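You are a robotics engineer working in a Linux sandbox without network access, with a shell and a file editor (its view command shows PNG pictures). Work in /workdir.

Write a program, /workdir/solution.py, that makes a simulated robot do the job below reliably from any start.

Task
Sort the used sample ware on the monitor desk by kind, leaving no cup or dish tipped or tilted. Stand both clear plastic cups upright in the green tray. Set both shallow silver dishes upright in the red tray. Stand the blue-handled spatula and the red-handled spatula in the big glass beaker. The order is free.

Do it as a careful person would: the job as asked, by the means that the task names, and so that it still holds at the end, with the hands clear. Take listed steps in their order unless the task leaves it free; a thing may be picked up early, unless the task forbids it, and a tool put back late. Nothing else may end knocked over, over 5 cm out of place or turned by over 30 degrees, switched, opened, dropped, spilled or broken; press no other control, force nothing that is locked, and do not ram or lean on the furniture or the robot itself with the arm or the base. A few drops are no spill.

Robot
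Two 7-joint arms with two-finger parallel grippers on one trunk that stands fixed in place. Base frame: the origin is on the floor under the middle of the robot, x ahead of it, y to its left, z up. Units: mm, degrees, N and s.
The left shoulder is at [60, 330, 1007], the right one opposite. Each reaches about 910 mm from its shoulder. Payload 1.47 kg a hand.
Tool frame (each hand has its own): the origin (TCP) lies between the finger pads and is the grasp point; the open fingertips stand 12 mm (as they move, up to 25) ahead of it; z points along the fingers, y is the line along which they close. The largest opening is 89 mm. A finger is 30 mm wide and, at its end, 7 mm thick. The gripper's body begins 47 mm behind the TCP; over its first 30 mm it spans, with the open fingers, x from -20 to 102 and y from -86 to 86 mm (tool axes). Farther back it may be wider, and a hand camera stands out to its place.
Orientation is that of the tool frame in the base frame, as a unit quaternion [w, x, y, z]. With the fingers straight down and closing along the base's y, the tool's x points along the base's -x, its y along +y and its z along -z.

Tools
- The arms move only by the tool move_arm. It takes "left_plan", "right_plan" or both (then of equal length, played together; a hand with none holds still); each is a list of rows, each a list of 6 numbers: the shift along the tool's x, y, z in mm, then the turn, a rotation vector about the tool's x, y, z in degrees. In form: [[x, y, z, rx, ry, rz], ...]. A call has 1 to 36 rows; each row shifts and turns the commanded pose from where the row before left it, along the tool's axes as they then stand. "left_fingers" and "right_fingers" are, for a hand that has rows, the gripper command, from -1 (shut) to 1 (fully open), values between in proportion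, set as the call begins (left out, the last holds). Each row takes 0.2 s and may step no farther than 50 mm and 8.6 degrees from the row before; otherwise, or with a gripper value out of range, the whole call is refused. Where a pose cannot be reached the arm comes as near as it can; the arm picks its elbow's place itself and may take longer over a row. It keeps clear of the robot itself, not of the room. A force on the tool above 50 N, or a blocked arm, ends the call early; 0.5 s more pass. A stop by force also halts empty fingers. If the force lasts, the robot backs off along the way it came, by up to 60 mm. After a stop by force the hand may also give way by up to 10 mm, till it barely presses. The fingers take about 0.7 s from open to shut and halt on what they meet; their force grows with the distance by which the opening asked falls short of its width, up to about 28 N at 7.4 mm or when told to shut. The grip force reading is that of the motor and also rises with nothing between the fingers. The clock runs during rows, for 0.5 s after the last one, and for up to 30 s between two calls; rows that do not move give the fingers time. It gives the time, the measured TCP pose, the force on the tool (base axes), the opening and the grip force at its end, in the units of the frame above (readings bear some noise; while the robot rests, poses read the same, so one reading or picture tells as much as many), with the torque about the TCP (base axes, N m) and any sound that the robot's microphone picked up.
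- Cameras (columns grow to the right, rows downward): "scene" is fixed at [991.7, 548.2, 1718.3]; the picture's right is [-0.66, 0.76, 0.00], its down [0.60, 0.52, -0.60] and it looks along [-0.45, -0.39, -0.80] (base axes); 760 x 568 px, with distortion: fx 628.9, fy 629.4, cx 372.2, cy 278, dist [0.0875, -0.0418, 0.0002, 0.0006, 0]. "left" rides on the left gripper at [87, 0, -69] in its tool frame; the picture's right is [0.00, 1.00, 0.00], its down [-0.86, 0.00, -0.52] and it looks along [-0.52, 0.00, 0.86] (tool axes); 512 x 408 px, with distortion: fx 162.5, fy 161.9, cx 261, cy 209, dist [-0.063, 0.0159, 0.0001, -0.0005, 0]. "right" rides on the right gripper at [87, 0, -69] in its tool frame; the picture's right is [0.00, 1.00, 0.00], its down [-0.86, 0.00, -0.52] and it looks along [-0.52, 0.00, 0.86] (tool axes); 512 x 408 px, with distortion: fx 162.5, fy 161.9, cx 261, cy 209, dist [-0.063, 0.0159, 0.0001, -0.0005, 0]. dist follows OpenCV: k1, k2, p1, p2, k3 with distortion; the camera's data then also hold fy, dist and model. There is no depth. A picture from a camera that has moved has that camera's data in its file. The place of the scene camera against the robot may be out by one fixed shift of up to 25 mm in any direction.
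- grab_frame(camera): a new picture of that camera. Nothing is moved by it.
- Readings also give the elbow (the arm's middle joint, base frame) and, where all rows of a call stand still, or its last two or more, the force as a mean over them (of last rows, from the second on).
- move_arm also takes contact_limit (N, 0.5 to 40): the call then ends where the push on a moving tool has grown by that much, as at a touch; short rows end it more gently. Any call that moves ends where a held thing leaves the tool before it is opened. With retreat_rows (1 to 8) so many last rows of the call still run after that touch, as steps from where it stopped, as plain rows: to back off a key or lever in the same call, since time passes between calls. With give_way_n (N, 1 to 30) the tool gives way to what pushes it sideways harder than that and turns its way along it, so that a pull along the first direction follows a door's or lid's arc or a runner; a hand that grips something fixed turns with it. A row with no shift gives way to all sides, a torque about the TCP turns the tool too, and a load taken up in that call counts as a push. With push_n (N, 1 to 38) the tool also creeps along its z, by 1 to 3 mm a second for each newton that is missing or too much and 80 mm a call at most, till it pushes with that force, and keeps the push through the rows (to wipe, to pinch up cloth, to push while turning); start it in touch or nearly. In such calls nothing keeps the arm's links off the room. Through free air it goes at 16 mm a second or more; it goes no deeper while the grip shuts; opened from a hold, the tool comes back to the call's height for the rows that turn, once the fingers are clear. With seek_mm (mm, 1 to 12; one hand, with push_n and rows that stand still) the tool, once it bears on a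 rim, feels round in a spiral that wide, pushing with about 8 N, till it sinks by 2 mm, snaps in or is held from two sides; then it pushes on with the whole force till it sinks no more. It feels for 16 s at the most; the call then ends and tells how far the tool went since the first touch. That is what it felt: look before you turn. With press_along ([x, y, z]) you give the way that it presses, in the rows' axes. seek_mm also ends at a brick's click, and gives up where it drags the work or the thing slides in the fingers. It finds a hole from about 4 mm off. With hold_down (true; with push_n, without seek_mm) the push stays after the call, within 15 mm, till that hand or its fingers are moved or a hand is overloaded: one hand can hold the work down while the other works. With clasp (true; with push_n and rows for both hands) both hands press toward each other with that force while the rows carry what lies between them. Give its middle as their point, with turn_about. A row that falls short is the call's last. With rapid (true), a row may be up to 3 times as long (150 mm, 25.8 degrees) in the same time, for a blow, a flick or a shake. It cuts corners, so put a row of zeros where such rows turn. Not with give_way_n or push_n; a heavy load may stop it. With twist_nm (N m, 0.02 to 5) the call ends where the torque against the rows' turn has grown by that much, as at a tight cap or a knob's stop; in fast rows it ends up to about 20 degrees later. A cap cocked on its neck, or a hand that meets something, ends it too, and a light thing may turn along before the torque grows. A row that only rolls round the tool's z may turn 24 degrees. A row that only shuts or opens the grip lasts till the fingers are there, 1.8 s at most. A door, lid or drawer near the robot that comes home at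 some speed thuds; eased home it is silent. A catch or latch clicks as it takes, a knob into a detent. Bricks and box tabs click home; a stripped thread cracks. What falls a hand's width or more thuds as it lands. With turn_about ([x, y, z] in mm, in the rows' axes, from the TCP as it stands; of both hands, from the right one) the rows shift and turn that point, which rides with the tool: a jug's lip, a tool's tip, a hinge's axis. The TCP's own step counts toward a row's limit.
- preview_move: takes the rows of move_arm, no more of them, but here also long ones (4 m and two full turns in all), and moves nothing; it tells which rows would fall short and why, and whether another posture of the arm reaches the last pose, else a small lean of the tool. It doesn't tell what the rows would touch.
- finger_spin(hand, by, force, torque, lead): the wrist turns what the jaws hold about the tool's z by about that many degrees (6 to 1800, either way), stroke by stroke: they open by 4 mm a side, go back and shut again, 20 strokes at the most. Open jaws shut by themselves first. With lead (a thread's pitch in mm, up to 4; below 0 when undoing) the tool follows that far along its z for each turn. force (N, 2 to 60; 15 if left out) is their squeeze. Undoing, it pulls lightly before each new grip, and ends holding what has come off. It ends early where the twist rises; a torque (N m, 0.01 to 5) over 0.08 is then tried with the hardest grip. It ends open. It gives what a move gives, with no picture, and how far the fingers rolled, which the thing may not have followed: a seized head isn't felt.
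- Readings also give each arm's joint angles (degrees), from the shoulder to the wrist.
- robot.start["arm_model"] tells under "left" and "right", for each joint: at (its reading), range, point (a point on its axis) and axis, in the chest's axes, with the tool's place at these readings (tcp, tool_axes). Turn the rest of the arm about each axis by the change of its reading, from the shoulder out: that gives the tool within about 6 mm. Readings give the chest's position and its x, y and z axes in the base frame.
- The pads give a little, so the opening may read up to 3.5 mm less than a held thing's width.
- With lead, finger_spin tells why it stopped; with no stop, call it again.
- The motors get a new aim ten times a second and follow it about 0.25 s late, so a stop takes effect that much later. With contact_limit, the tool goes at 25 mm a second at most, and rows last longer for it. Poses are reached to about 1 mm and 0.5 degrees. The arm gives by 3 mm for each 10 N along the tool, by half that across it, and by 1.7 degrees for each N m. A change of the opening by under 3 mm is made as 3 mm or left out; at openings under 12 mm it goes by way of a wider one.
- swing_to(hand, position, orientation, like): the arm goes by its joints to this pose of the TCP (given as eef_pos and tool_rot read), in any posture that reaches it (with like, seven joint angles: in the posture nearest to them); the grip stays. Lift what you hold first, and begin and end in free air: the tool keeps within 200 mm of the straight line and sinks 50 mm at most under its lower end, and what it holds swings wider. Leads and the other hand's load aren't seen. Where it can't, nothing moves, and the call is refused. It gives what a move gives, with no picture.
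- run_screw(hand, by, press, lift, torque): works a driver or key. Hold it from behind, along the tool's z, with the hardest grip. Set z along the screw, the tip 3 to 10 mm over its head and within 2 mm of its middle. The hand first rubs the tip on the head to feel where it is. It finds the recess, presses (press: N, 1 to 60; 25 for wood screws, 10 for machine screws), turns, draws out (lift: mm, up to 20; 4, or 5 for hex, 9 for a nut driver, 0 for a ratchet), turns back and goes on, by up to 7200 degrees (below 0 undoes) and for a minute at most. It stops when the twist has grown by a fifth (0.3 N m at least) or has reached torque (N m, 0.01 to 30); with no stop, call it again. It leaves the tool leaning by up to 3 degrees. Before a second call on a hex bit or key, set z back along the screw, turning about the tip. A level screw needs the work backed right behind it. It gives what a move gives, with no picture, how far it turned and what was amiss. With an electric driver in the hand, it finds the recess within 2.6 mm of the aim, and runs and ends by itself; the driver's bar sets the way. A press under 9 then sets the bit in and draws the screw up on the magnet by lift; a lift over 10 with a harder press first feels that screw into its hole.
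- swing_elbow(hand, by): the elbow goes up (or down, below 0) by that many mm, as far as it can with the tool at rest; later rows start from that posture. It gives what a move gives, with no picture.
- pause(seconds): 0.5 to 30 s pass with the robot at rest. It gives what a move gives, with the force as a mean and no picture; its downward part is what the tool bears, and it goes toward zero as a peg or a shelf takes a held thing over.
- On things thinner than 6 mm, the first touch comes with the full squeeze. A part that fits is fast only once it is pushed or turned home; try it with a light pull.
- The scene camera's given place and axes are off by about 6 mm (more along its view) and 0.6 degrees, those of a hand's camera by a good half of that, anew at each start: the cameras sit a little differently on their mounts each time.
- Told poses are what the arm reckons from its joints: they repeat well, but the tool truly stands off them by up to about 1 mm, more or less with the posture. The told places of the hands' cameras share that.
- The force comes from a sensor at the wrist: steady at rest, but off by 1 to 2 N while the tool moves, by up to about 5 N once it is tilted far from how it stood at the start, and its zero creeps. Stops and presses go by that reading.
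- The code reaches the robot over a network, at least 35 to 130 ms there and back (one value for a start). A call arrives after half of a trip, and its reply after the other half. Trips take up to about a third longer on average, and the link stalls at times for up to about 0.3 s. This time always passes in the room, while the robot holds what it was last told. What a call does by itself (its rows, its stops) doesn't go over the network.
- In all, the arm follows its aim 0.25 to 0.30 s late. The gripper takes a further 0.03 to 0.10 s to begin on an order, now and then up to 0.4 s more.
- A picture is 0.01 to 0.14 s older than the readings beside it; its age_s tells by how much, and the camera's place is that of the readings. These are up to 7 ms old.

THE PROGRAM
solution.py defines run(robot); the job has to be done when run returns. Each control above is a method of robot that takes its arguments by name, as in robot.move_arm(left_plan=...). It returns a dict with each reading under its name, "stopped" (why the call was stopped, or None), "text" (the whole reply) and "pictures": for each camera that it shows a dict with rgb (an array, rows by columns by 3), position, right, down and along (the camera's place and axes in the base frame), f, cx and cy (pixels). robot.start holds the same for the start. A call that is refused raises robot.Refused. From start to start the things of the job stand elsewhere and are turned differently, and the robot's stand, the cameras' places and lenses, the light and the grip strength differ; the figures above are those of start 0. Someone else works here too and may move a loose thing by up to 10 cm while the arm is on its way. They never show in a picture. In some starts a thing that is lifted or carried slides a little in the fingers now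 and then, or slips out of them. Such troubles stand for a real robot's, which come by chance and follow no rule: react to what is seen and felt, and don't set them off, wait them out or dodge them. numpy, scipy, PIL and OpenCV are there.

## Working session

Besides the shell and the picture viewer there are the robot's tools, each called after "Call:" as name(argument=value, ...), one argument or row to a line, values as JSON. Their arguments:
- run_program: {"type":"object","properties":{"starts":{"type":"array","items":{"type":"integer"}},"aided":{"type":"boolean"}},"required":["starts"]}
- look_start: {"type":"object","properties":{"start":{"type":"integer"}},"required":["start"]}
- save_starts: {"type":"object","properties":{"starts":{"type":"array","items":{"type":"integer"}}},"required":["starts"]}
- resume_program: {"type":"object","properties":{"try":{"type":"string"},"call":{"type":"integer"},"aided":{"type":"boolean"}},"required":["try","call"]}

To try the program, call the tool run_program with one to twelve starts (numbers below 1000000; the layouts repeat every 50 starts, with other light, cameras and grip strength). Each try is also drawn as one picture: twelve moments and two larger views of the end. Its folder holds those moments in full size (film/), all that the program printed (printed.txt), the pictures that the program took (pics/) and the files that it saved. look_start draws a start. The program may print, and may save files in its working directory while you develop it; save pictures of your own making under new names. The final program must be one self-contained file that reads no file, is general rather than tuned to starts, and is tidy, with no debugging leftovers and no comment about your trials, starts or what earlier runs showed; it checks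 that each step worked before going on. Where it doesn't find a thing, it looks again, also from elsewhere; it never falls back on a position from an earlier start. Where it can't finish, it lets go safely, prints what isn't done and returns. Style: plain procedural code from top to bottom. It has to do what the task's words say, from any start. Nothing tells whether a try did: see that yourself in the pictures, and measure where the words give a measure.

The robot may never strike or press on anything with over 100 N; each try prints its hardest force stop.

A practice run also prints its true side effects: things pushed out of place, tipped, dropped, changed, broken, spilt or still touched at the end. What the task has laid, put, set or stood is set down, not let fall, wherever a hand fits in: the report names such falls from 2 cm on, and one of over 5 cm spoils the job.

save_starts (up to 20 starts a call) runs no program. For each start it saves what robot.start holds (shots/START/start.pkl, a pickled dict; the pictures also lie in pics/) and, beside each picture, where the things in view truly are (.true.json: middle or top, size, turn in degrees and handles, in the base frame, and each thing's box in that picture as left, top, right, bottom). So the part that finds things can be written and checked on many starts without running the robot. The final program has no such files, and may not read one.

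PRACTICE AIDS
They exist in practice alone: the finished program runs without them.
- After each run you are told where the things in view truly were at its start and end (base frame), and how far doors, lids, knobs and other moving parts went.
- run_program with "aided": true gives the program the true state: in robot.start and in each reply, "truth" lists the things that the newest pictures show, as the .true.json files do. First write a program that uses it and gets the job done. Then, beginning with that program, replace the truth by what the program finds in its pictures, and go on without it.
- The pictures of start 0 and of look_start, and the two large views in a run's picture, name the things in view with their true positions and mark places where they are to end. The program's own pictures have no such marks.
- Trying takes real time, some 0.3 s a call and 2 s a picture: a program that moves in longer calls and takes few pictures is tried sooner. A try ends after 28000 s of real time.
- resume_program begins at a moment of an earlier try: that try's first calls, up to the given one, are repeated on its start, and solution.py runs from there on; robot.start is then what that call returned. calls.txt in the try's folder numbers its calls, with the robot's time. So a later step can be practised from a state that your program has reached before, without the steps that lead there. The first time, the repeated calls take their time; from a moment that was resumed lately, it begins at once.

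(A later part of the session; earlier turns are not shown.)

View /workdir/dev/m0.png

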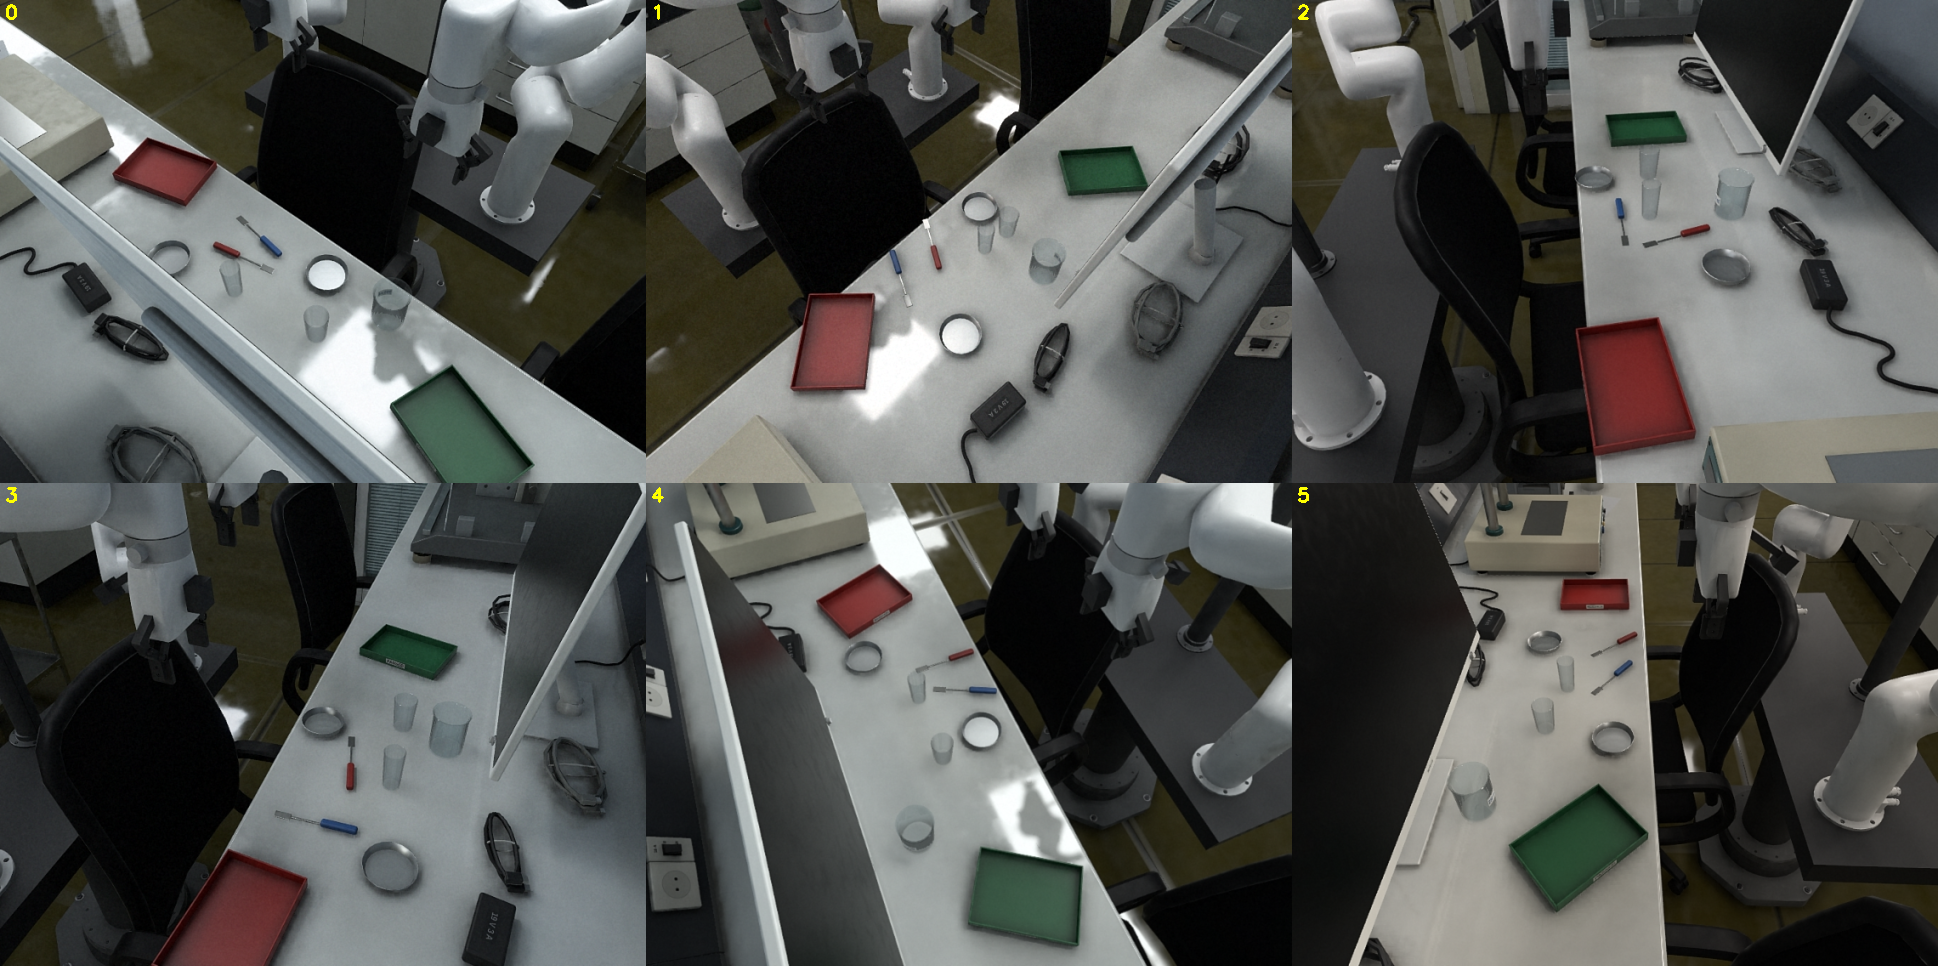

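View /workdir/dev/m1.png

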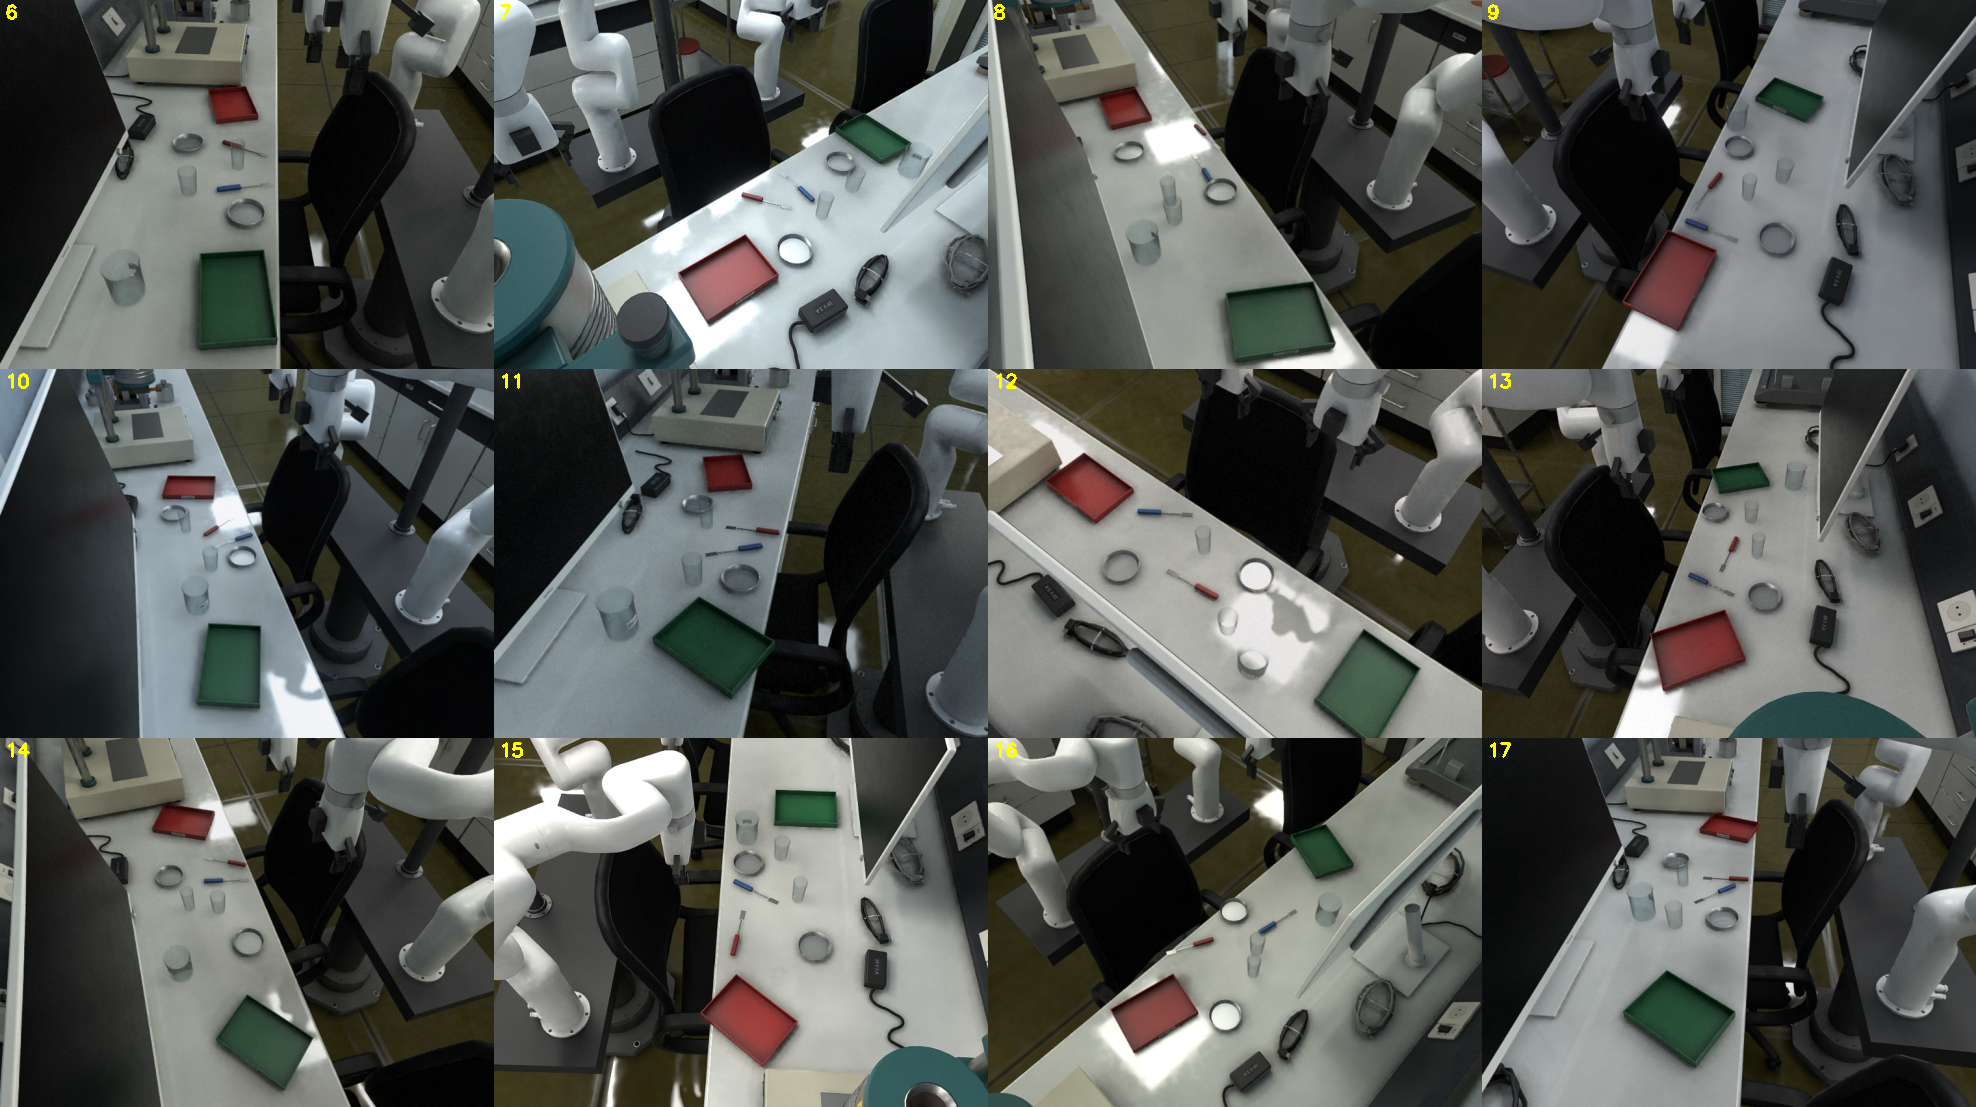

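```bash
cd /workdir; python3 - <<'E'
import json,pickle
for s in range(7,30):
    d=pickle.load(open(f'shots/{s}/start.pkl','rb'))
    T={}
    for c in ['scene','left','right']:
        for t in json.load(open(f'shots/{s}/pics/000_{c}.true.json'))['things']:
            p=tuple(t.get('centre',t.get('top',[0])))
            if 'size' not in t: print('??',t); continue
            T[(t['name'],p)]=t
    print(s,d['left_eef_pos'],d['right_eef_pos'],d['pictures']['scene']['position'],d['pictures']['scene']['f'],d['pictures']['left']['f'])
    print('   ','; '.join(f"{k[0][:9]} {[int(x) for x in k[1][:2]]} {int(t['yaw'])}" for k,t in sorted(T.items())), {(k[0],tuple(t['size']),k[1][2]) for k,t in T.items()}.__len__())
E
```

```text
?? {'name': 'melt flow tester start button', 'centre': [569.0, -692.0, 847.0], 'handles': [[565.0, -692.0, 847.0]], 'moves': 'slides', 'axis': [1.0, 0.0, 0.0], 'now': -0.0, 'shut_open': [0.0, 4.0]}
?? {'name': 'melt flow tester heat button', 'centre': [569.0, -726.0, 847.0], 'handles': [[565.0, -726.0, 847.0]], 'moves': 'slides', 'axis': [1.0, 0.0, 0.0], 'now': -0.0, 'shut_open': [0.0, 4.0]}
?? {'name': 'melt flow tester purge button', 'centre': [569.0, -760.0, 847.0], 'handles': [[565.0, -760.0, 847.0]], 'moves': 'slides', 'axis': [1.0, 0.0, 0.0], 'now': -0.0, 'shut_open': [0.0, 4.0]}
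?? {'name': 'melt flow tester cut button', 'centre': [569.0, -794.0, 847.0], 'handles': [[565.0, -794.0, 847.0]], 'moves': 'slides', 'axis': [1.0, 0.0, 0.0], 'now': -0.0, 'shut_open': [0.0, 4.0]}
?? {'name': 'melt flow tester power switch', 'centre': [568.0, -827.0, 846.0], 'handles': [[564.0, -827.0, 847.0]], 'moves': 'turns', 'axis': [0.0, 1.0, 0.0], 'pivot': [573.0, -827.0, 847.0], 'now': -0.0, 'shut_open': [0.0, 24.0]}
?? {'name': 'melt flow tester start button', 'centre': [569.0, -692.0, 847.0], 'handles': [[565.0, -692.0, 847.0]], 'moves': 'slides', 'axis': [1.0, 0.0, 0.0], 'now': -0.0, 'shut_open': [0.0, 4.0]}
?? {'name': 'melt flow tester heat button', 'centre': [569.0, -726.0, 847.0], 'handles': [[565.0, -726.0, 847.0]], 'moves': 'slides', 'axis': [1.0, 0.0, 0.0], 'now': -0.0, 'shut_open': [0.0, 4.0]}
?? {'name': 'melt flow tester purge button', 'centre': [569.0, -760.0, 847.0], 'handles': [[565.0, -760.0, 847.0]], 'moves': 'slides', 'axis': [1.0, 0.0, 0.0], 'now': -0.0, 'shut_open': [0.0, 4.0]}
?? {'name': 'melt flow tester cut button', 'centre': [569.0, -794.0, 847.0], 'handles': [[565.0, -794.0, 847.0]], 'moves': 'slides', 'axis': [1.0, 0.0, 0.0], 'now': -0.0, 'shut_open': [0.0, 4.0]}
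?? {'name': 'melt flow tester power switch', 'centre': [568.0, -827.0, 846.0], 'handles': [[564.0, -827.0, 847.0]], 'moves': 'turns', 'axis': [0.0, 1.0, 0.0], 'pivot': [573.0, -827.0, 847.0], 'now': -0.0, 'shut_open': [0.0, 24.0]}
?? {'name': 'melt flow tester start button', 'centre': [569.0, -692.0, 847.0], 'handles': [[565.0, -692.0, 847.0]], 'moves': 'slides', 'axis': [1.0, 0.0, 0.0], 'now': -0.0, 'shut_open': [0.0, 4.0], 'box': [201, 230, 211, 238]}
?? {'name': 'melt flow tester heat button', 'centre': [569.0, -726.0, 847.0], 'handles': [[565.0, -726.0, 847.0]], 'moves': 'slides', 'axis': [1.0, 0.0, 0.0], 'now': -0.0, 'shut_open': [0.0, 4.0], 'box': [188, 230, 199, 238]}
?? {'name': 'melt flow tester purge button', 'centre': [569.0, -760.0, 847.0], 'handles': [[565.0, -760.0, 847.0]], 'moves': 'slides', 'axis': [1.0, 0.0, 0.0], 'now': -0.0, 'shut_open': [0.0, 4.0], 'box': [175, 230, 185, 237]}
?? {'name': 'melt flow tester cut button', 'centre': [569.0, -794.0, 847.0], 'handles': [[565.0, -794.0, 847.0]], 'moves': 'slides', 'axis': [1.0, 0.0, 0.0], 'now': -0.0, 'shut_open': [0.0, 4.0], 'box': [162, 229, 172, 237]}
?? {'name': 'melt flow tester power switch', 'centre': [568.0, -827.0, 846.0], 'handles': [[564.0, -827.0, 847.0]], 'moves': 'turns', 'axis': [0.0, 1.0, 0.0], 'pivot': [573.0, -827.0, 847.0], 'now': -0.0, 'shut_open': [0.0, 24.0], 'box': [148, 229, 160, 236]}
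7 [333.2, 205.8, 1129.7] [392.0, -553.4, 1092.2] [1013.9 -557.7 1591.5] 560.0 162.5
    lab spatu [540, -79] 33; lab spatu [549, 34] 176; mixing be [715, 348] -166; passed tr [547, 382] 177; passed tr [547, 382] 177; rejected  [666, -310] 86; sample cu [655, 158] -70; tall samp [673, 10] -90; weighing  [564, 210] -4; weighing  [710, -130] -90 8
8 [403.9, 293.1, 1125.9] [383.8, -80.1, 1098.9] [ 841.6  856.4 1557.4] 596.0 162.5
    lab spatu [458, -104] 100; lab spatu [530, 30] -90; mixing be [770, 268] -66; passed tr [570, 548] 163; rejected  [663, -372] -90; sample cu [674, 192] 57; tall samp [663, 126] 91; weighing  [520, 150] -90; weighing  [710, -130] -90 7
9 [357.7, 159.3, 1113.5] [370.8, -125.7, 1101.8] [ 698.1 -634.1 1574.8] 521.5 162.5
    lab spatu [486, -93] -102; lab spatu [541, -212] -4; mixing be [480, 199] -94; passed tr [620, 384] -16; rejected  [499, -361] 85; rejected  [499, -361] 85; sample cu [679, 24] -30; tall samp [601, -72] -61; weighing  [520, 100] -90; weighing  [710, -180] -90 8
10 [368.2, 132.2, 1174.9] [359.4, -155.7, 1186.9] [ 714.2  801.7 1554.4] 523.3 162.5
    lab spatu [532, -36] 11; lab spatu [558, -126] -147; mixing be [690, 205] -150; passed tr [636, 397] -107; rejected  [627, -384] 165; sample cu [625, 65] -150; tall samp [678, -134] 11; weighing  [520, 50] -90; weighing  [710, -230] -90 7
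11 [347.4, 179.6, 1150.6] [375.2, -112.7, 1148.6] [ 373.9  816.5 1448.8] 620.0 162.5
    lab spatu [530, -50] 0; lab spatu [559, 46] 25; mixing be [730, 343] -103; passed tr [534, 343] -25; passed tr [534, 343] -25; rejected  [673, -331] 111; sample cu [628, 175] -165; tall samp [659, -45] 117; weighing  [520, 150] -90; weighing  [710, -130] -90 8
12 [364.1, 144.7, 1133.5] [375.2, -112.7, 1119.7] [ 957.   352.3 1755.5] 668.6 162.5
    lab spatu [519, -207] 125; lab spatu [637, -11] -82; mixing be [707, 225] 106; passed tr [587, 445] -2; rejected  [585, -425] 88; sample cu [672, 129] 33; tall samp [541, -51] 173; weighing  [520, 100] -90; weighing  [710, -180] -90 7
13 [369.0, 279.2, 1126.0] [383.1, -81.5, 1102.6] [ 700.9 -660.  1534. ] 497.0 162.5
    lab spatu [554, -115] -18; lab spatu [584, 13] -99; mixing be [761, 407] 63; passed tr [552, 411] -155; passed tr [552, 411] -155; rejected  [564, -310] -149; rejected  [564, -310] -149; sample cu [628, 184] -122; tall samp [670, 26] -32; weighing  [499, 195] 93; weighing  [710, -130] -90 9
14 [357.8, 159.2, 1132.8] [356.6, -161.0, 1105.3] [ 689.8  655.5 1712.5] 552.9 162.5
    lab spatu [514, -193] -32; lab spatu [533, -109] 165; mixing be [744, 173] 111; passed tr [582, 421] 128; rejected  [607, -424] 151; sample cu [587, -5] 83; tall samp [673, -40] -90; weighing  [534, 141] 3; weighing  [710, -180] -90 7
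15 [341.7, 192.7, 1168.1] [377.5, -103.6, 1111.5] [ 510.  -789.  1976.2] 759.5 162.5
    lab spatu [500, -91] 80; lab spatu [545, 48] -29; mixing be [512, 256] -180; passed tr [699, 379] 179; rejected  [537, -343] 142; rejected  [537, -343] 142; sample cu [619, 187] 161; tall samp [668, 31] -121; weighing  [520, 150] -90; weighing  [710, -130] -90 8
16 [394.0, 244.2, 1191.5] [356.4, -161.0, 1189.3] [1064.8 -566.3 2023.3] 718.6 162.5
    lab spatu [476, -145] -117; lab spatu [608, 111] 79; mixing be [707, 226] 103; passed tr [525, 434] 156; rejected  [562, -360] 78; sample cu [630, -13] 53; tall samp [675, -78] -2; weighing  [481, 42] 175; weighing  [710, -230] -90 7
17 [373.1, 272.3, 1144.1] [384.0, -74.7, 1146.7] [ 436.1  895.1 1467.2] 547.8 162.5
    lab spatu [530, -50] 0; lab spatu [554, 33] 40; mixing be [750, 147] -40; passed tr [583, 473] -30; rejected  [544, -382] 162; sample cu [651, 183] 156; tall samp [664, -11] -67; weighing  [520, 150] -90; weighing  [710, -130] -90 7
18 [393.0, 244.0, 1094.6] [364.9, -142.8, 1101.3] [ 947.1 -687.6 1496.1] 666.5 162.5
    lab spatu [530, -20] -90; lab spatu [540, -184] 53; mixing be [677, 431] -108; passed tr [505, 368] 97; passed tr [505, 368] 97; rejected  [582, -407] -125; sample cu [674, 86] 156; tall samp [575, -43] -111; weighing  [537, 127] -177; weighing  [710, -180] -90 8
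19 [340.0, 196.1, 1165.3] [351.5, -172.5, 1166.2] [ 921.2  609.3 1488.4] 580.5 162.5
    lab spatu [530, -70] -90; lab spatu [601, -98] 97; mixing be [733, 320] 51; passed tr [562, 305] 92; passed tr [562, 305] 92; rejected  [526, -431] 36; sample cu [636, 89] -111; tall samp [665, -111] 76; weighing  [522, 66] 2; weighing  [710, -230] -90 8
20 [354.3, 167.4, 1164.2] [380.7, -93.2, 1133.2] [ 457.5  674.1 1704.3] 559.0 162.5
    lab spatu [506, 39] 146; lab spatu [573, -76] 178; mixing be [739, 217] 94; passed tr [726, 446] 88; rejected  [525, -343] -115; rejected  [525, -343] -115; sample cu [613, 118] 179; tall samp [680, -28] 156; weighing  [520, 150] -90; weighing  [710, -130] -90 8
21 [358.4, 158.8, 1169.9] [366.8, -136.3, 1155.3] [ 994.6 -309.  1723.8] 571.9 162.5
    lab spatu [474, -98] 89; lab spatu [551, -64] 123; mixing be [771, 242] -164; passed tr [523, 364] -6; rejected  [549, -384] -162; sample cu [643, 190] -77; tall samp [663, 40] -50; weighing  [520, 150] -90; weighing  [710, -130] -90 7
22 [379.1, 265.0, 1144.8] [376.0, -108.4, 1190.4] [ 825.4 -592.9 1687. ] 484.9 162.5
    lab spatu [520, 110] 6; lab spatu [527, -133] -166; mixing be [713, 171] -3; passed tr [614, 423] 136; rejected  [607, -372] 163; sample cu [562, 27] -47; tall samp [545, -51] 29; weighing  [487, 238] -93; weighing  [660, -180] -90 7
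?? {'name': 'die plug knob', 'centre': [713.0, -694.0, 1052.0], 'handles': [[678.0, -694.0, 1052.0]], 'moves': 'slides', 'axis': [-1.0, 0.0, 0.0], 'now': 0.0, 'shut_open': [0.0, 35.0]}
?? {'name': 'melt flow tester start button', 'centre': [569.0, -742.0, 847.0], 'handles': [[565.0, -742.0, 847.0]], 'moves': 'slides', 'axis': [1.0, 0.0, 0.0], 'now': -0.0, 'shut_open': [0.0, 4.0]}
?? {'name': 'melt flow tester heat button', 'centre': [569.0, -776.0, 847.0], 'handles': [[565.0, -776.0, 847.0]], 'moves': 'slides', 'axis': [1.0, 0.0, 0.0], 'now': -0.0, 'shut_open': [0.0, 4.0]}
?? {'name': 'melt flow tester purge button', 'centre': [569.0, -810.0, 847.0], 'handles': [[565.0, -810.0, 847.0]], 'moves': 'slides', 'axis': [1.0, 0.0, 0.0], 'now': -0.0, 'shut_open': [0.0, 4.0]}
?? {'name': 'melt flow tester cut button', 'centre': [569.0, -844.0, 847.0], 'handles': [[565.0, -844.0, 847.0]], 'moves': 'slides', 'axis': [1.0, 0.0, 0.0], 'now': -0.0, 'shut_open': [0.0, 4.0]}
?? {'name': 'melt flow tester power switch', 'centre': [568.0, -877.0, 846.0], 'handles': [[564.0, -877.0, 847.0]], 'moves': 'turns', 'axis': [0.0, 1.0, 0.0], 'pivot': [573.0, -877.0, 847.0], 'now': -0.0, 'shut_open': [0.0, 24.0]}
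?? {'name': 'die plug knob', 'centre': [713.0, -694.0, 1052.0], 'handles': [[678.0, -694.0, 1052.0]], 'moves': 'slides', 'axis': [-1.0, 0.0, 0.0], 'now': 0.0, 'shut_open': [0.0, 35.0]}
?? {'name': 'melt flow tester start button', 'centre': [569.0, -742.0, 847.0], 'handles': [[565.0, -742.0, 847.0]], 'moves': 'slides', 'axis': [1.0, 0.0, 0.0], 'now': -0.0, 'shut_open': [0.0, 4.0]}
?? {'name': 'melt flow tester heat button', 'centre': [569.0, -776.0, 847.0], 'handles': [[565.0, -776.0, 847.0]], 'moves': 'slides', 'axis': [1.0, 0.0, 0.0], 'now': -0.0, 'shut_open': [0.0, 4.0]}
?? {'name': 'melt flow tester purge button', 'centre': [569.0, -810.0, 847.0], 'handles': [[565.0, -810.0, 847.0]], 'moves': 'slides', 'axis': [1.0, 0.0, 0.0], 'now': -0.0, 'shut_open': [0.0, 4.0]}
?? {'name': 'melt flow tester cut button', 'centre': [569.0, -844.0, 847.0], 'handles': [[565.0, -844.0, 847.0]], 'moves': 'slides', 'axis': [1.0, 0.0, 0.0], 'now': -0.0, 'shut_open': [0.0, 4.0]}
?? {'name': 'melt flow tester power switch', 'centre': [568.0, -877.0, 846.0], 'handles': [[564.0, -877.0, 847.0]], 'moves': 'turns', 'axis': [0.0, 1.0, 0.0], 'pivot': [573.0, -877.0, 847.0], 'now': -0.0, 'shut_open': [0.0, 24.0]}
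?? {'name': 'die plug knob', 'centre': [713.0, -694.0, 1052.0], 'handles': [[678.0, -694.0, 1052.0]], 'moves': 'slides', 'axis': [-1.0, 0.0, 0.0], 'now': 0.0, 'shut_open': [0.0, 35.0], 'box': [223, 290, 240, 322]}
?? {'name': 'melt flow tester start button', 'centre': [569.0, -742.0, 847.0], 'handles': [[565.0, -742.0, 847.0]], 'moves': 'slides', 'axis': [1.0, 0.0, 0.0], 'now': -0.0, 'shut_open': [0.0, 4.0], 'box': [215, 192, 224, 198]}
?? {'name': 'melt flow tester heat button', 'centre': [569.0, -776.0, 847.0], 'handles': [[565.0, -776.0, 847.0]], 'moves': 'slides', 'axis': [1.0, 0.0, 0.0], 'now': -0.0, 'shut_open': [0.0, 4.0], 'box': [201, 192, 211, 198]}
?? {'name': 'melt flow tester purge button', 'centre': [569.0, -810.0, 847.0], 'handles': [[565.0, -810.0, 847.0]], 'moves': 'slides', 'axis': [1.0, 0.0, 0.0], 'now': -0.0, 'shut_open': [0.0, 4.0], 'box': [187, 192, 198, 198]}
?? {'name': 'melt flow tester cut button', 'centre': [569.0, -844.0, 847.0], 'handles': [[565.0, -844.0, 847.0]], 'moves': 'slides', 'axis': [1.0, 0.0, 0.0], 'now': -0.0, 'shut_open': [0.0, 4.0], 'box': [175, 192, 185, 198]}
?? {'name': 'melt flow tester power switch', 'centre': [568.0, -877.0, 846.0], 'handles': [[564.0, -877.0, 847.0]], 'moves': 'turns', 'axis': [0.0, 1.0, 0.0], 'pivot': [573.0, -877.0, 847.0], 'now': -0.0, 'shut_open': [0.0, 24.0], 'box': [162, 192, 173, 197]}
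23 [354.3, 165.9, 1156.8] [475.0, -636.8, 1149.6] [ 768.5  611.8 1750.8] 611.9 162.5
    lab spatu [525, -141] -8; lab spatu [550, -38] -23; mixing be [771, 277] 17; passed tr [522, 434] -117; rejected  [680, -326] 177; sample cu [675, 127] 76; tall samp [679, -83] -13; weighing  [544, 179] 5; weighing  [710, -180] -90 7
24 [353.4, 168.9, 1130.6] [360.1, -153.6, 1192.4] [  350.8 -1140.7  1657.1] 759.5 162.5
    lab spatu [480, -100] 0; lab spatu [480, -20] -90; mixing be [654, 290] -159; passed tr [459, 285] 92; passed tr [459, 285] 92; rejected  [556, -368] -66; sample cu [560, 11] 164; tall samp [597, -80] 125; weighing  [470, 100] -90; weighing  [660, -180] -90 8
25 [352.8, 170.4, 1103.9] [363.3, -145.4, 1091.8] [ 790.2  488.7 1648.4] 547.3 162.5
    lab spatu [500, -230] -76; lab spatu [639, -131] 168; mixing be [739, 361] 11; passed tr [523, 334] -10; passed tr [523, 334] -10; rejected  [548, -451] 88; sample cu [675, 8] 79; tall samp [633, -66] -49; weighing  [520, 50] -90; weighing  [710, -230] -90 8
26 [314.3, 234.0, 1162.8] [371.5, -124.0, 1165.9] [ 760.6  539.3 1729.9] 569.2 162.5
    lab spatu [505, -78] 14; lab spatu [548, 21] -147; mixing be [767, 147] -140; passed tr [562, 414] 25; rejected  [529, -319] 21; sample cu [624, 177] 19; tall samp [630, 107] 81; weighing  [486, 129] -178; weighing  [710, -130] -90 7
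27 [341.7, 191.4, 1117.6] [381.3, -89.4, 1155.3] [ 490.5  538.1 1725.6] 609.4 162.5
    lab spatu [510, -18] 61; lab spatu [642, 82] 177; mixing be [689, 360] 93; passed tr [522, 347] 175; passed tr [522, 347] 175; rejected  [610, -361] -40; sample cu [674, 174] 85; tall samp [630, -41] -115; weighing  [520, 150] -90; weighing  [710, -130] -90 8
28 [389.8, 250.0, 1150.5] [376.6, -106.1, 1103.0] [1124.8 -470.2 2051.1] 759.5 162.5
    lab spatu [503, -75] 30; lab spatu [567, 38] -173; mixing be [749, 257] 42; passed tr [522, 547] 67; rejected  [553, -356] -22; rejected  [553, -356] -22; sample cu [675, 114] -2; tall samp [629, -44] -43; weighing  [520, 150] -90; weighing  [710, -130] -90 8
29 [339.2, 196.0, 1143.5] [375.2, -112.0, 1152.4] [ 634.3 -649.5 1572.6] 526.7 162.5
    lab spatu [482, -77] -94; lab spatu [611, -111] -60; mixing be [752, 367] -152; passed tr [542, 458] 145; rejected  [510, -310] 84; rejected  [510, -310] 84; sample cu [620, 242] -144; tall samp [614, 61] 168; weighing  [520, 150] -90; weighing  [710, -130] -90 8
```

```bash
cd /workdir; python3 - <<'E'
import cv2
a=cv2.imread('shots/3/pics/000_scene.png')[150:540,300:690]
b=cv2.imread('shots/11/pics/000_scene.png')[130:520,90:480]
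cv2.imwrite('dev/z.png',cv2.resize(cv2.hconcat([a,b]),None,fx=2.4,fy=2.4,interpolation=cv2.INTER_CUBIC))
E
```

```text
(no output)
```

View /workdir/dev/z.png

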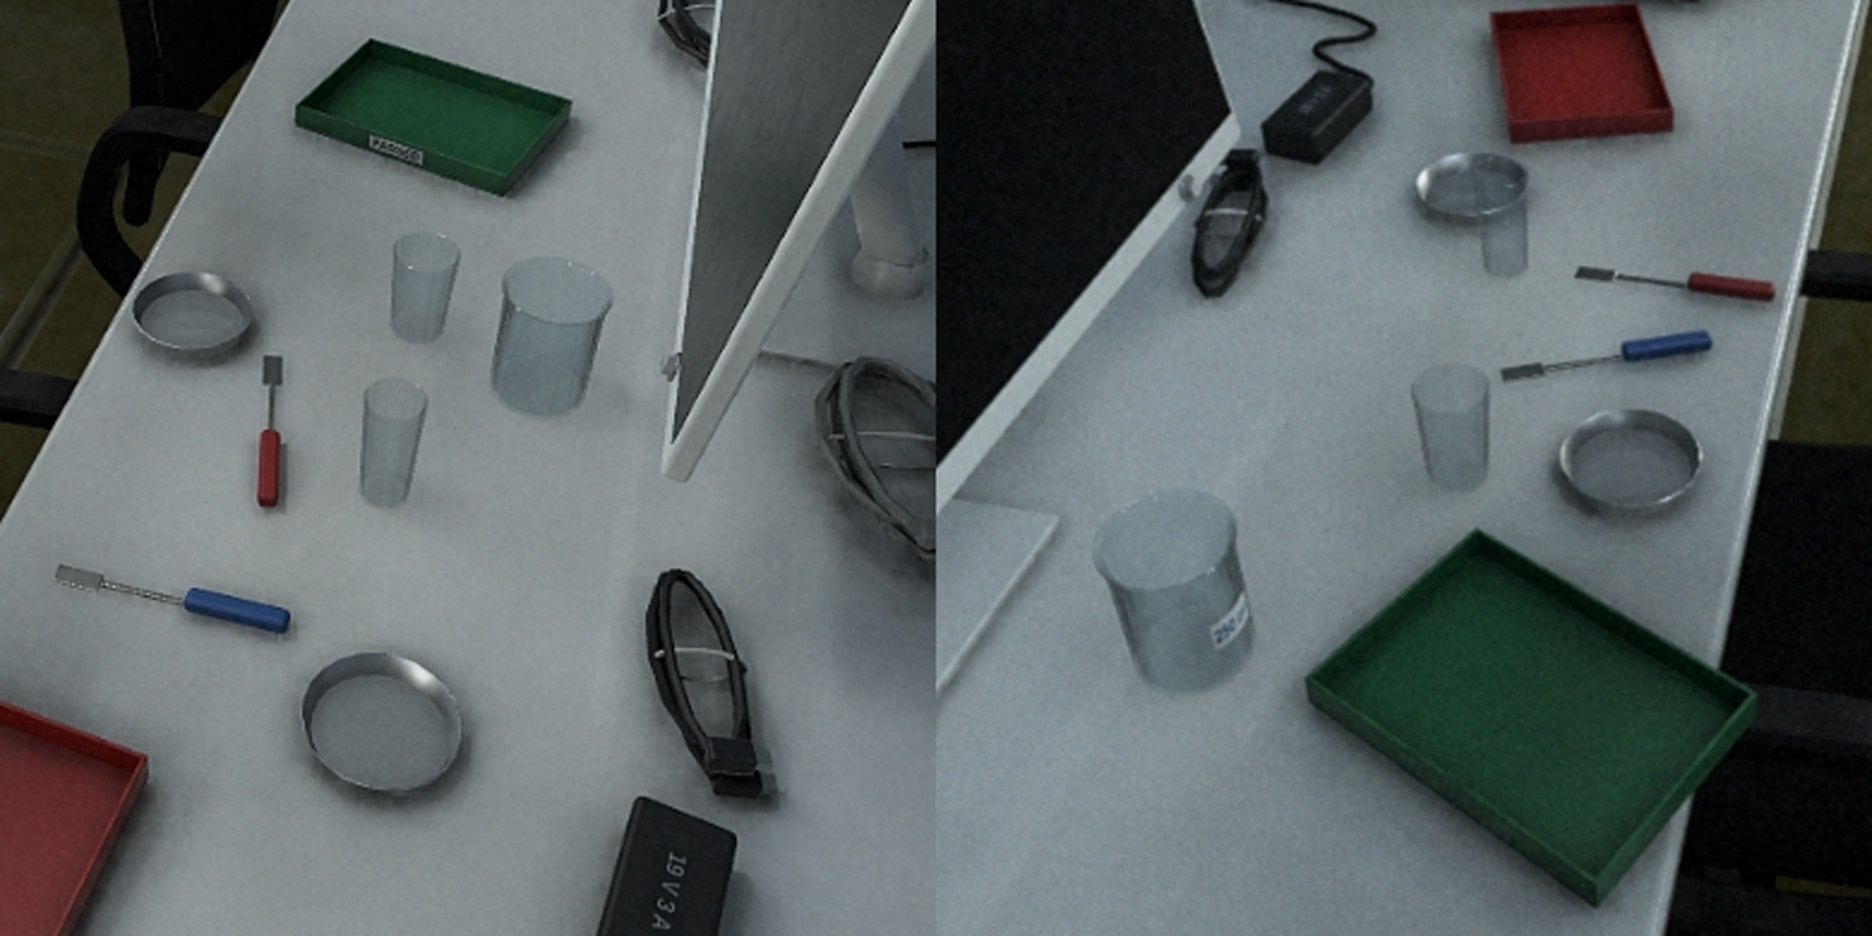

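```bash
cd /workdir; cat > dev/base.py <<'E'
import numpy as np, cv2, pickle
from scipy.spatial.transform import Rotation as Rot

def pose(rep, hand):
    w,x,y,z = rep[hand+'_tool_rot']
    return np.array(rep[hand+'_eef_pos'],float), Rot.from_quat([x,y,z,w]).as_matrix()

def rows_between(p0,R0,p1,R1,step=40,turn=8):
    rv=Rot.from_matrix(R0.T@R1).as_rotvec(degrees=True)
    n=int(max(1,np.ceil(np.linalg.norm(p1-p0)/step),np.ceil(np.linalg.norm(rv)/turn)))
    rows=[];R=R0
    for i in range(n):
        rows.append([*map(float,R.T@(p1-p0)/n),*map(float,rv/n)])
        R=R@Rot.from_rotvec(rv/n,degrees=True).as_matrix()
    return rows
DOWN=np.diag([-1.,1,-1])
def tool(yaw=0,tilt=0):
    return Rot.from_euler('z',yaw,degrees=True).as_matrix()@Rot.from_euler('y',-tilt,degrees=True).as_matrix()@DOWN
E
cat dev/base.py > solution.py; cat >> solution.py <<'E'
def run(robot):
    rep=robot.start
    log=[]
    def go(hand,p,R,**kw):
        nonlocal rep
        p0,R0=pose(rep,hand)
        rep=robot.move_arm(**{hand+'_plan':rows_between(p0,R0,np.array(p,float),R)},**kw)
        print(hand,p,'->',rep[hand+'_eef_pos'],rep[hand+'_joint angles'],rep['stopped'],list(rep.get('pictures',{})),rep['time_s'])
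        log.append({k:v for k,v in rep.items()})
        return rep
    r=robot.preview_move(left_plan=[[-200,0,0,0,0,0],[-200,0,0,0,0,0],[-200,0,0,0,0,0]])
    print(r)
    go('right',[450,-350,1150],tool())
    print(rep['text']); print(rep.keys())
    go('left',[560,250,1050],tool())
    go('left',[650,222,960],tool())
    go('left',[640,222,900],tool())
    r=robot.grab_frame(camera='left'); print({k:(v if k!='pictures' else list(v)) for k,v in r.items()})
    go('left',[560,150,950],tool())
    go('left',[540,150,860],tool(),left_fingers=-1)
    go('left',[560,150,1050],tool(),left_fingers=0)
    go('left',[560,250,1050],tool(0,45),left_fingers=1)
    go('left',[500,450,1100],tool(0,0))
    go('right',[600,-300,1000],tool())
    go('right',[620,-50,1000],tool())
    go('right',[570,-30,900],tool(30))
    go('right',[500,-200,1100],tool(0,0))
    go('right',[500,-200,1100],tool(90,60))
    pickle.dump(log,open('log.pkl','wb'))
E
```

```text
(no output)
```

Call:
run_program(
  starts=[0],
  aided=true,
)

```text
start 0: the program ran to its end; ended at 26 s after 16 calls; force stops 0; side effects: none; picture: runs/003_start0/film.png
truly, at the start (base frame, mm): tall sample cup middle [673.0, 30.0, 828.0], turned 77.0 degrees; passed tray top [626.0, 530.0, 788.0], turned 72.0 degrees; sample cup middle [638.0, 222.0, 821.0], turned -39.0 degrees; weighing dish middle [520.0, 150.0, 793.0], turned -90.0 degrees; rejected tray top [547.0, -336.0, 788.0], turned -74.0 degrees; weighing dish middle [710.0, -130.0, 793.0], turned -90.0 degrees; lab spatula middle [539.0, -32.0, 791.0], turned -97.0 degrees; mixing beaker middle [517.0, 305.0, 831.0], turned -37.0 degrees; lab spatula middle [604.0, -15.0, 791.0], turned 103.0 degrees
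truly, at the end (base frame, mm): tall sample cup middle [673.0, 30.0, 828.0], turned 77.0 degrees; passed tray top [626.0, 530.0, 788.0], turned 72.0 degrees; sample cup middle [638.0, 222.0, 821.0], turned -39.0 degrees; weighing dish middle [520.0, 150.0, 793.0], turned -90.0 degrees; rejected tray top [547.0, -336.0, 788.0], turned -74.0 degrees; weighing dish middle [710.0, -130.0, 793.0], turned -90.0 degrees; lab spatula middle [539.0, -32.0, 791.0], turned -97.0 degrees; mixing beaker middle [517.0, 305.0, 831.0], turned -37.0 degrees; lab spatula middle [604.0, -15.0, 791.0], turned 103.0 degrees; rejected tray middle [547.0, -336.0, 796.0], turned -74.0 degrees; passed tray middle [626.0, 530.0, 796.0], turned 72.0 degrees; computer monitor middle [935.0, 385.0, 1062.0], turned -90.0 degrees
truly, parts that move: die plug knob slides from 0 (shut) to 35 (open) mm: 0 at the start, 0 to 0 on the way, 0 at the end; near chair seat turns from 0 (shut) to 360 (open) degrees: -0 at the start, -0 to -0 on the way, -0 at the end; melt flow tester start button slides from 0 (shut) to 4 (open) mm: -0 at the start, -0 to -0 on the way, -0 at the end
 0, 'foot_top_z': [785.0, 800.0]}, {'name': 'lab spatula', 'centre': [539.0, -32.0, 791.0], 'size': [150.0, 14.0, 12.0], 'yaw': -97.0, 'tilt': 0, 'foot_top_z': [785.0, 797.0]}, {'name': 'mixing beaker', 'centre': [517.0, 305.0, 831.0], 'size': [74.0, 70.0, 92.0], 'yaw': -37.0, 'tilt': 0, 'foot_top_z': [785.0, 877.0]}, {'name': 'lab spatula', 'centre': [604.0, -15.0, 791.0], 'size': [150.0, 14.0, 12.0], 'yaw': 103.0, 'tilt': 0, 'foot_top_z': [785.0, 797.0]}, {'name': 'passed tray', 'centre': [626.0, 530.0, 796.0], 'size': [200.0, 140.0, 22.0], 'yaw': 72.0, 'tilt': 0, 'foot_top_z': [785.0, 807.0]}, {'name': 'computer monitor',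 'centre': [935.0, 385.0, 1062.0], 'size': [770.0, 210.0, 563.0], 'yaw': -90.0, 'tilt': 0, 'foot_top_z': [781.0, 1344.0]}, {'name': 'tied data lead', 'centre': [989.0, 182.0, 805.0], 'size': [190.0, 109.0, 39.0], 'yaw': -78.0, 'tilt': 0, 'foot_top_z': [785.0, 825.0]}, {'name': 'rejected tray', 'centre': [547.0, -336.0, 796.0], 'size': [200.0, 140.0, 22.0], 'yaw': -74.0, 'tilt': 0, 'foot_top_z': [785.0, 807.0]}, {'name': 'tied cable bundle', 'centre': [876.0, -34.0, 799.0], 'size': [158.0, 58.0, 33.0], 'yaw': -78.0, 'tilt': 2, 'foot_top_z': [779.0, 819.0]}, {'name': 'die plug knob', 'centre': [713.0, -644.0, 1052.0], 'handles': [[678.0, -644.0, 1052.0]], 'moves': 'slides', 'axis': [-1.0, 0.0, 0.0], 'now': 0.0, 'shut_open': [0.0, 35.0]}], 'pictures': ['left']}
left [560, 150, 950] -> [559.2, 150.9, 949.3] [35.4, 12.8, -16.9, 104.7, 3.6, 63.0, -163.0] None [] 9.2
left [540, 150, 860] -> [539.8, 148.6, 861.0] [34.6, 16.0, -14.8, 115.6, 5.5, 49.1, -163.3] None [] 10.5
left [560, 150, 1050] -> [560.6, 150.6, 1049.1] [32.0, 10.9, -13.9, 90.4, 2.6, 79.2, -162.1] None [] 12.1
left [560, 250, 1050] -> [559.4, 249.6, 1050.3] [22.8, -19.7, -14.5, 141.4, -39.4, 15.7, -138.5] None [] 14.0
left [500, 450, 1100] -> [500.5, 448.6, 1099.4] [75.6, -26.1, -72.6, 98.6, -24.6, 89.7, -175.3] None [] 15.8
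right [600, -300, 1000] -> [601.2, -300.1, 1000.3] [128.2, -26.8, -111.8, 94.4, -25.7, 76.5, -159.4] None [] 18.0
right [620, -50, 1000] -> [619.5, -50.7, 1001.0] [173.7, -43.3, -122.9, 66.2, -35.4, 87.4, -136.0] None [] 20.0
right [570, -30, 900] -> [570.3, -29.1, 901.1] [162.8, -46.8, -113.1, 90.0, -44.5, 72.8, -153.6] None [] 21.4
right [500, -200, 1100] -> [500.5, -199.6, 1100.1] [106.6, -22.6, -74.3, 97.9, -21.8, 88.8, -145.9] None [] 23.4
right [500, -200, 1100] -> [500.1, -199.2, 1099.7] [133.7, -115.9, -32.3, 118.4, -77.4, 106.6, -175.3] None [] 26.3
```

```bash
cd /workdir; ls -R runs/003_start0 | head -50; cut -c1-900 runs/003_start0/printed.txt | head -40; cat runs/003_start0/calls.txt | cut -c1-200
```

```text
runs/003_start0:
calls.txt
film
film.png
log.pkl
pics
printed.txt
solution.py

runs/003_start0/film:
00_0s.png
01_0s.png
02_6s.png
03_6s.png
04_12s.png
05_12s.png
06_18s.png
07_18s.png
08_23s.png
09_23s.png
10_26s.png
11_26s.png

runs/003_start0/pics:
000_left.json
000_left.png
000_right.json
000_right.png
000_scene.json
000_scene.png
007_left.json
007_left.png
{'stopped': None, 'text': 'left hand would fall short: row 2, 3 (row 2: joint 7 at its end (1 is at the shoulder); short by 86.0 mm and 0.0 degrees; no clear posture reaches the last pose from here)', 'left hand would fall short': 'row 2, 3 (row 2: joint 7 at its end (1 is at the shoulder); short by 86.0 mm and 0.0 degrees; no clear posture reaches the last pose from here)', 'truth': [{'name': 'tall sample cup', 'centre': [673.0, 30.0, 828.0], 'size': [40.0, 38.0, 85.0], 'yaw': 77.0, 'tilt': 0, 'foot_top_z': [785.0, 870.0]}, {'name': 'passed tray', 'top': [626.0, 530.0, 788.0], 'size': [184.0, 124.0], 'yaw': 72.0}, {'name': 'sample cup', 'centre': [638.0, 222.0, 821.0], 'size': [48.0, 46.0, 72.0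], 'yaw': -39.0, 'tilt': 0, 'foot_top_z': [785.0, 857.0]}, {'name': 'weighing dish', 'centre': [520.0, 150.0, 793.0], 'size': [90.0, 86.0, 15.0], 'yaw': -90.0, 'tilt': 0, 'foot_top_z': [785.0, 800
right [450, -350, 1150] -> [450.6, -349.4, 1150.0] [31.0, -16.7, -27.2, 101.7, -7.4, 93.4, -175.8] None [] 2.1
time_s: 2.1
left_eef_pos: [380.0, 264.4, 1087.6]
left_tool_rot: [-0.001, 0.0, 1.0, -0.001]
left_contact_force: [0.1, 0.2, -0.2]
left_torque: [-0.02, 0.01, 0.01]
left_finger_gap: 88.8
left_gripper_force: 0.1
left_joint angles: [50.3, -34.3, -27.5, 123.9, -15.0, 87.4, -152.2]
left_elbow: [-2.1, 443.1, 1275.0]
right_eef_pos: [450.6, -349.4, 1150.0]
right_tool_rot: [-0.002, -0.001, 1.0, 0.002]
right_contact_force: [0.7, -0.1, -0.4]
right_torque: [0.01, 0.09, 0.0]
right_finger_gap: 88.8
right_gripper_force: 0.1
right_joint angles: [31.0, -16.7, -27.2, 101.7, -7.4, 93.4, -175.8]
right_elbow: [38.0, -370.8, 1300.9]
right joints allow a turn about the tool's z of: [360.0, 0.0]
chest position: [-0.0, -0.1, 1006.9]
chest axes: [[1.0, 0.0, 0.0], [0.0, 1.0, 0.0], [0.0, 0.0, 1.0]]
dict_keys(['stopped', 'text', 'time_s', 'left_eef_pos', 'left_tool_rot', 'left_contact_force', 'left_torque', 'left_finger_gap', 'left_gripper_force', 'left_joint angles', 'left_elbow', 'right_eef_pos', 'right_tool_rot', 'right_contact_force', 'right_torque', 'right_finger_gap', 'right_gripper_force', 'right_joint angles', 'right_elbow', "right joints allow a turn about the tool's z of", 'chest position', 'chest axes', 'truth', 'pictures'])
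left [560, 250, 1050] -> [560.1, 250.0, 1049.0] [50.7, 7.3, -44.6, 97.0, 5.3, 77.9, -174.8] None [] 3.9
left [650, 222, 960] -> [650.0, 222.0, 962.1] [26.1, 27.1, -20.6, 83.2, 9.8, 71.5, -175.5] None [] 6.1
left [640, 222, 900] -> [640.3, 222.4, 899.6] [26.1, 27.6, -19.2, 92.7, 10.1, 61.4, -175.8] None [] 7.9
{'stopped': None, 'text': 'taken', 'taken': '', 'truth': [{'name': 'tall sample cup', 'centre': [673.0, 30.0, 828.0], 'size': [40.0, 38.0, 85.0], 'yaw': 77.0, 'tilt': 0, 'foot_top_z': [785.0, 870.0]}, {'name': 'passed tray', 'top': [626.0, 530.0, 788.0], 'size': [184.0, 124.0], 'yaw': 72.0}, {'name': 'sample cup', 'centre': [638.0, 222.0, 821.0], 'size': [48.0, 46.0, 72.0], 'yaw': -39.0, 'tilt': 0, 'foot_top_z': [785.0, 857.0]}, {'name': 'weighing dish', 'centre': [520.0, 150.0, 793.0], 'size': [90.0, 86.0, 15.0], 'yaw': -90.0, 'tilt': 0, 'foot_top_z': [785.0, 800.0]}, {'name': 'rejected tray', 'top': [547.0, -336.0, 788.0], 'size': [184.0, 124.0], 'yaw': -74.0}, {'name': 'weighing dish', 'centre': [710.0, -130.0, 793.0], 'size': [90.0, 86.0, 15.0], 'yaw': -90.0, 'tilt': 0, 'foot_top_z': [785.0, 800.0]}, {'name': 'lab spatula', 'centre': [539.0, -32.0, 791.0], 'size': [150.0, 14.0, 12.0]
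left [560, 150, 950] -> [559.2, 150.9, 949.3] [35.4, 12.8, -16.9, 104.7, 3.6, 63.0, -163.0] None [] 9.2
left [540, 150, 860] -> [539.8, 148.6, 861.0] [34.6, 16.0, -14.8, 115.6, 5.5, 49.1, -163.3] None [] 10.5
left [560, 150, 1050] -> [560.6, 150.6, 1049.1] [32.0, 10.9, -13.9, 90.4, 2.6, 79.2, -162.1] None [] 12.1
left [560, 250, 1050] -> [559.4, 249.6, 1050.3] [22.8, -19.7, -14.5, 141.4, -39.4, 15.7, -138.5] None [] 14.0
left [500, 450, 1100] -> [500.5, 448.6, 1099.4] [75.6, -26.1, -72.6, 98.6, -24.6, 89.7, -175.3] None [] 15.8
right [600, -300, 1000] -> [601.2, -300.1, 1000.3] [128.2, -26.8, -111.8, 94.4, -25.7, 76.5, -159.4] None [] 18.0
right [620, -50, 1000] -> [619.5, -50.7, 1001.0] [173.7, -43.3, -122.9, 66.2, -35.4, 87.4, -136.0] None [] 20.0
right [570, -30, 900] -> [570.3, -29.1, 901.1] [162.8, -46.8, -113.1, 90.0, -44.5, 72.8, -153.6] None [] 21.4
right [500, -200, 1100] -> [500.5, -199.6, 1100.1] [106.6, -22.6, -74.3, 97.9, -21.8, 88.8, -145.9] None [] 23.4
right [500, -200, 1100] -> [500.1, -199.2, 1099.7] [133.7, -115.9, -32.3, 118.4, -77.4, 106.6, -175.3] None [] 26.3
1 0.1 s preview_move
2 2.1 s move_arm
3 3.9 s move_arm
4 6.1 s move_arm
5 7.9 s move_arm
6 8.0 s grab_frame
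7 9.2 s move_arm
8 10.5 s move_arm
9 12.1 s move_arm
10 14.0 s move_arm
11 15.8 s move_arm
12 18.0 s move_arm
13 20.0 s move_arm
14 21.4 s move_arm
15 23.4 s move_arm
16 26.3 s move_arm
```

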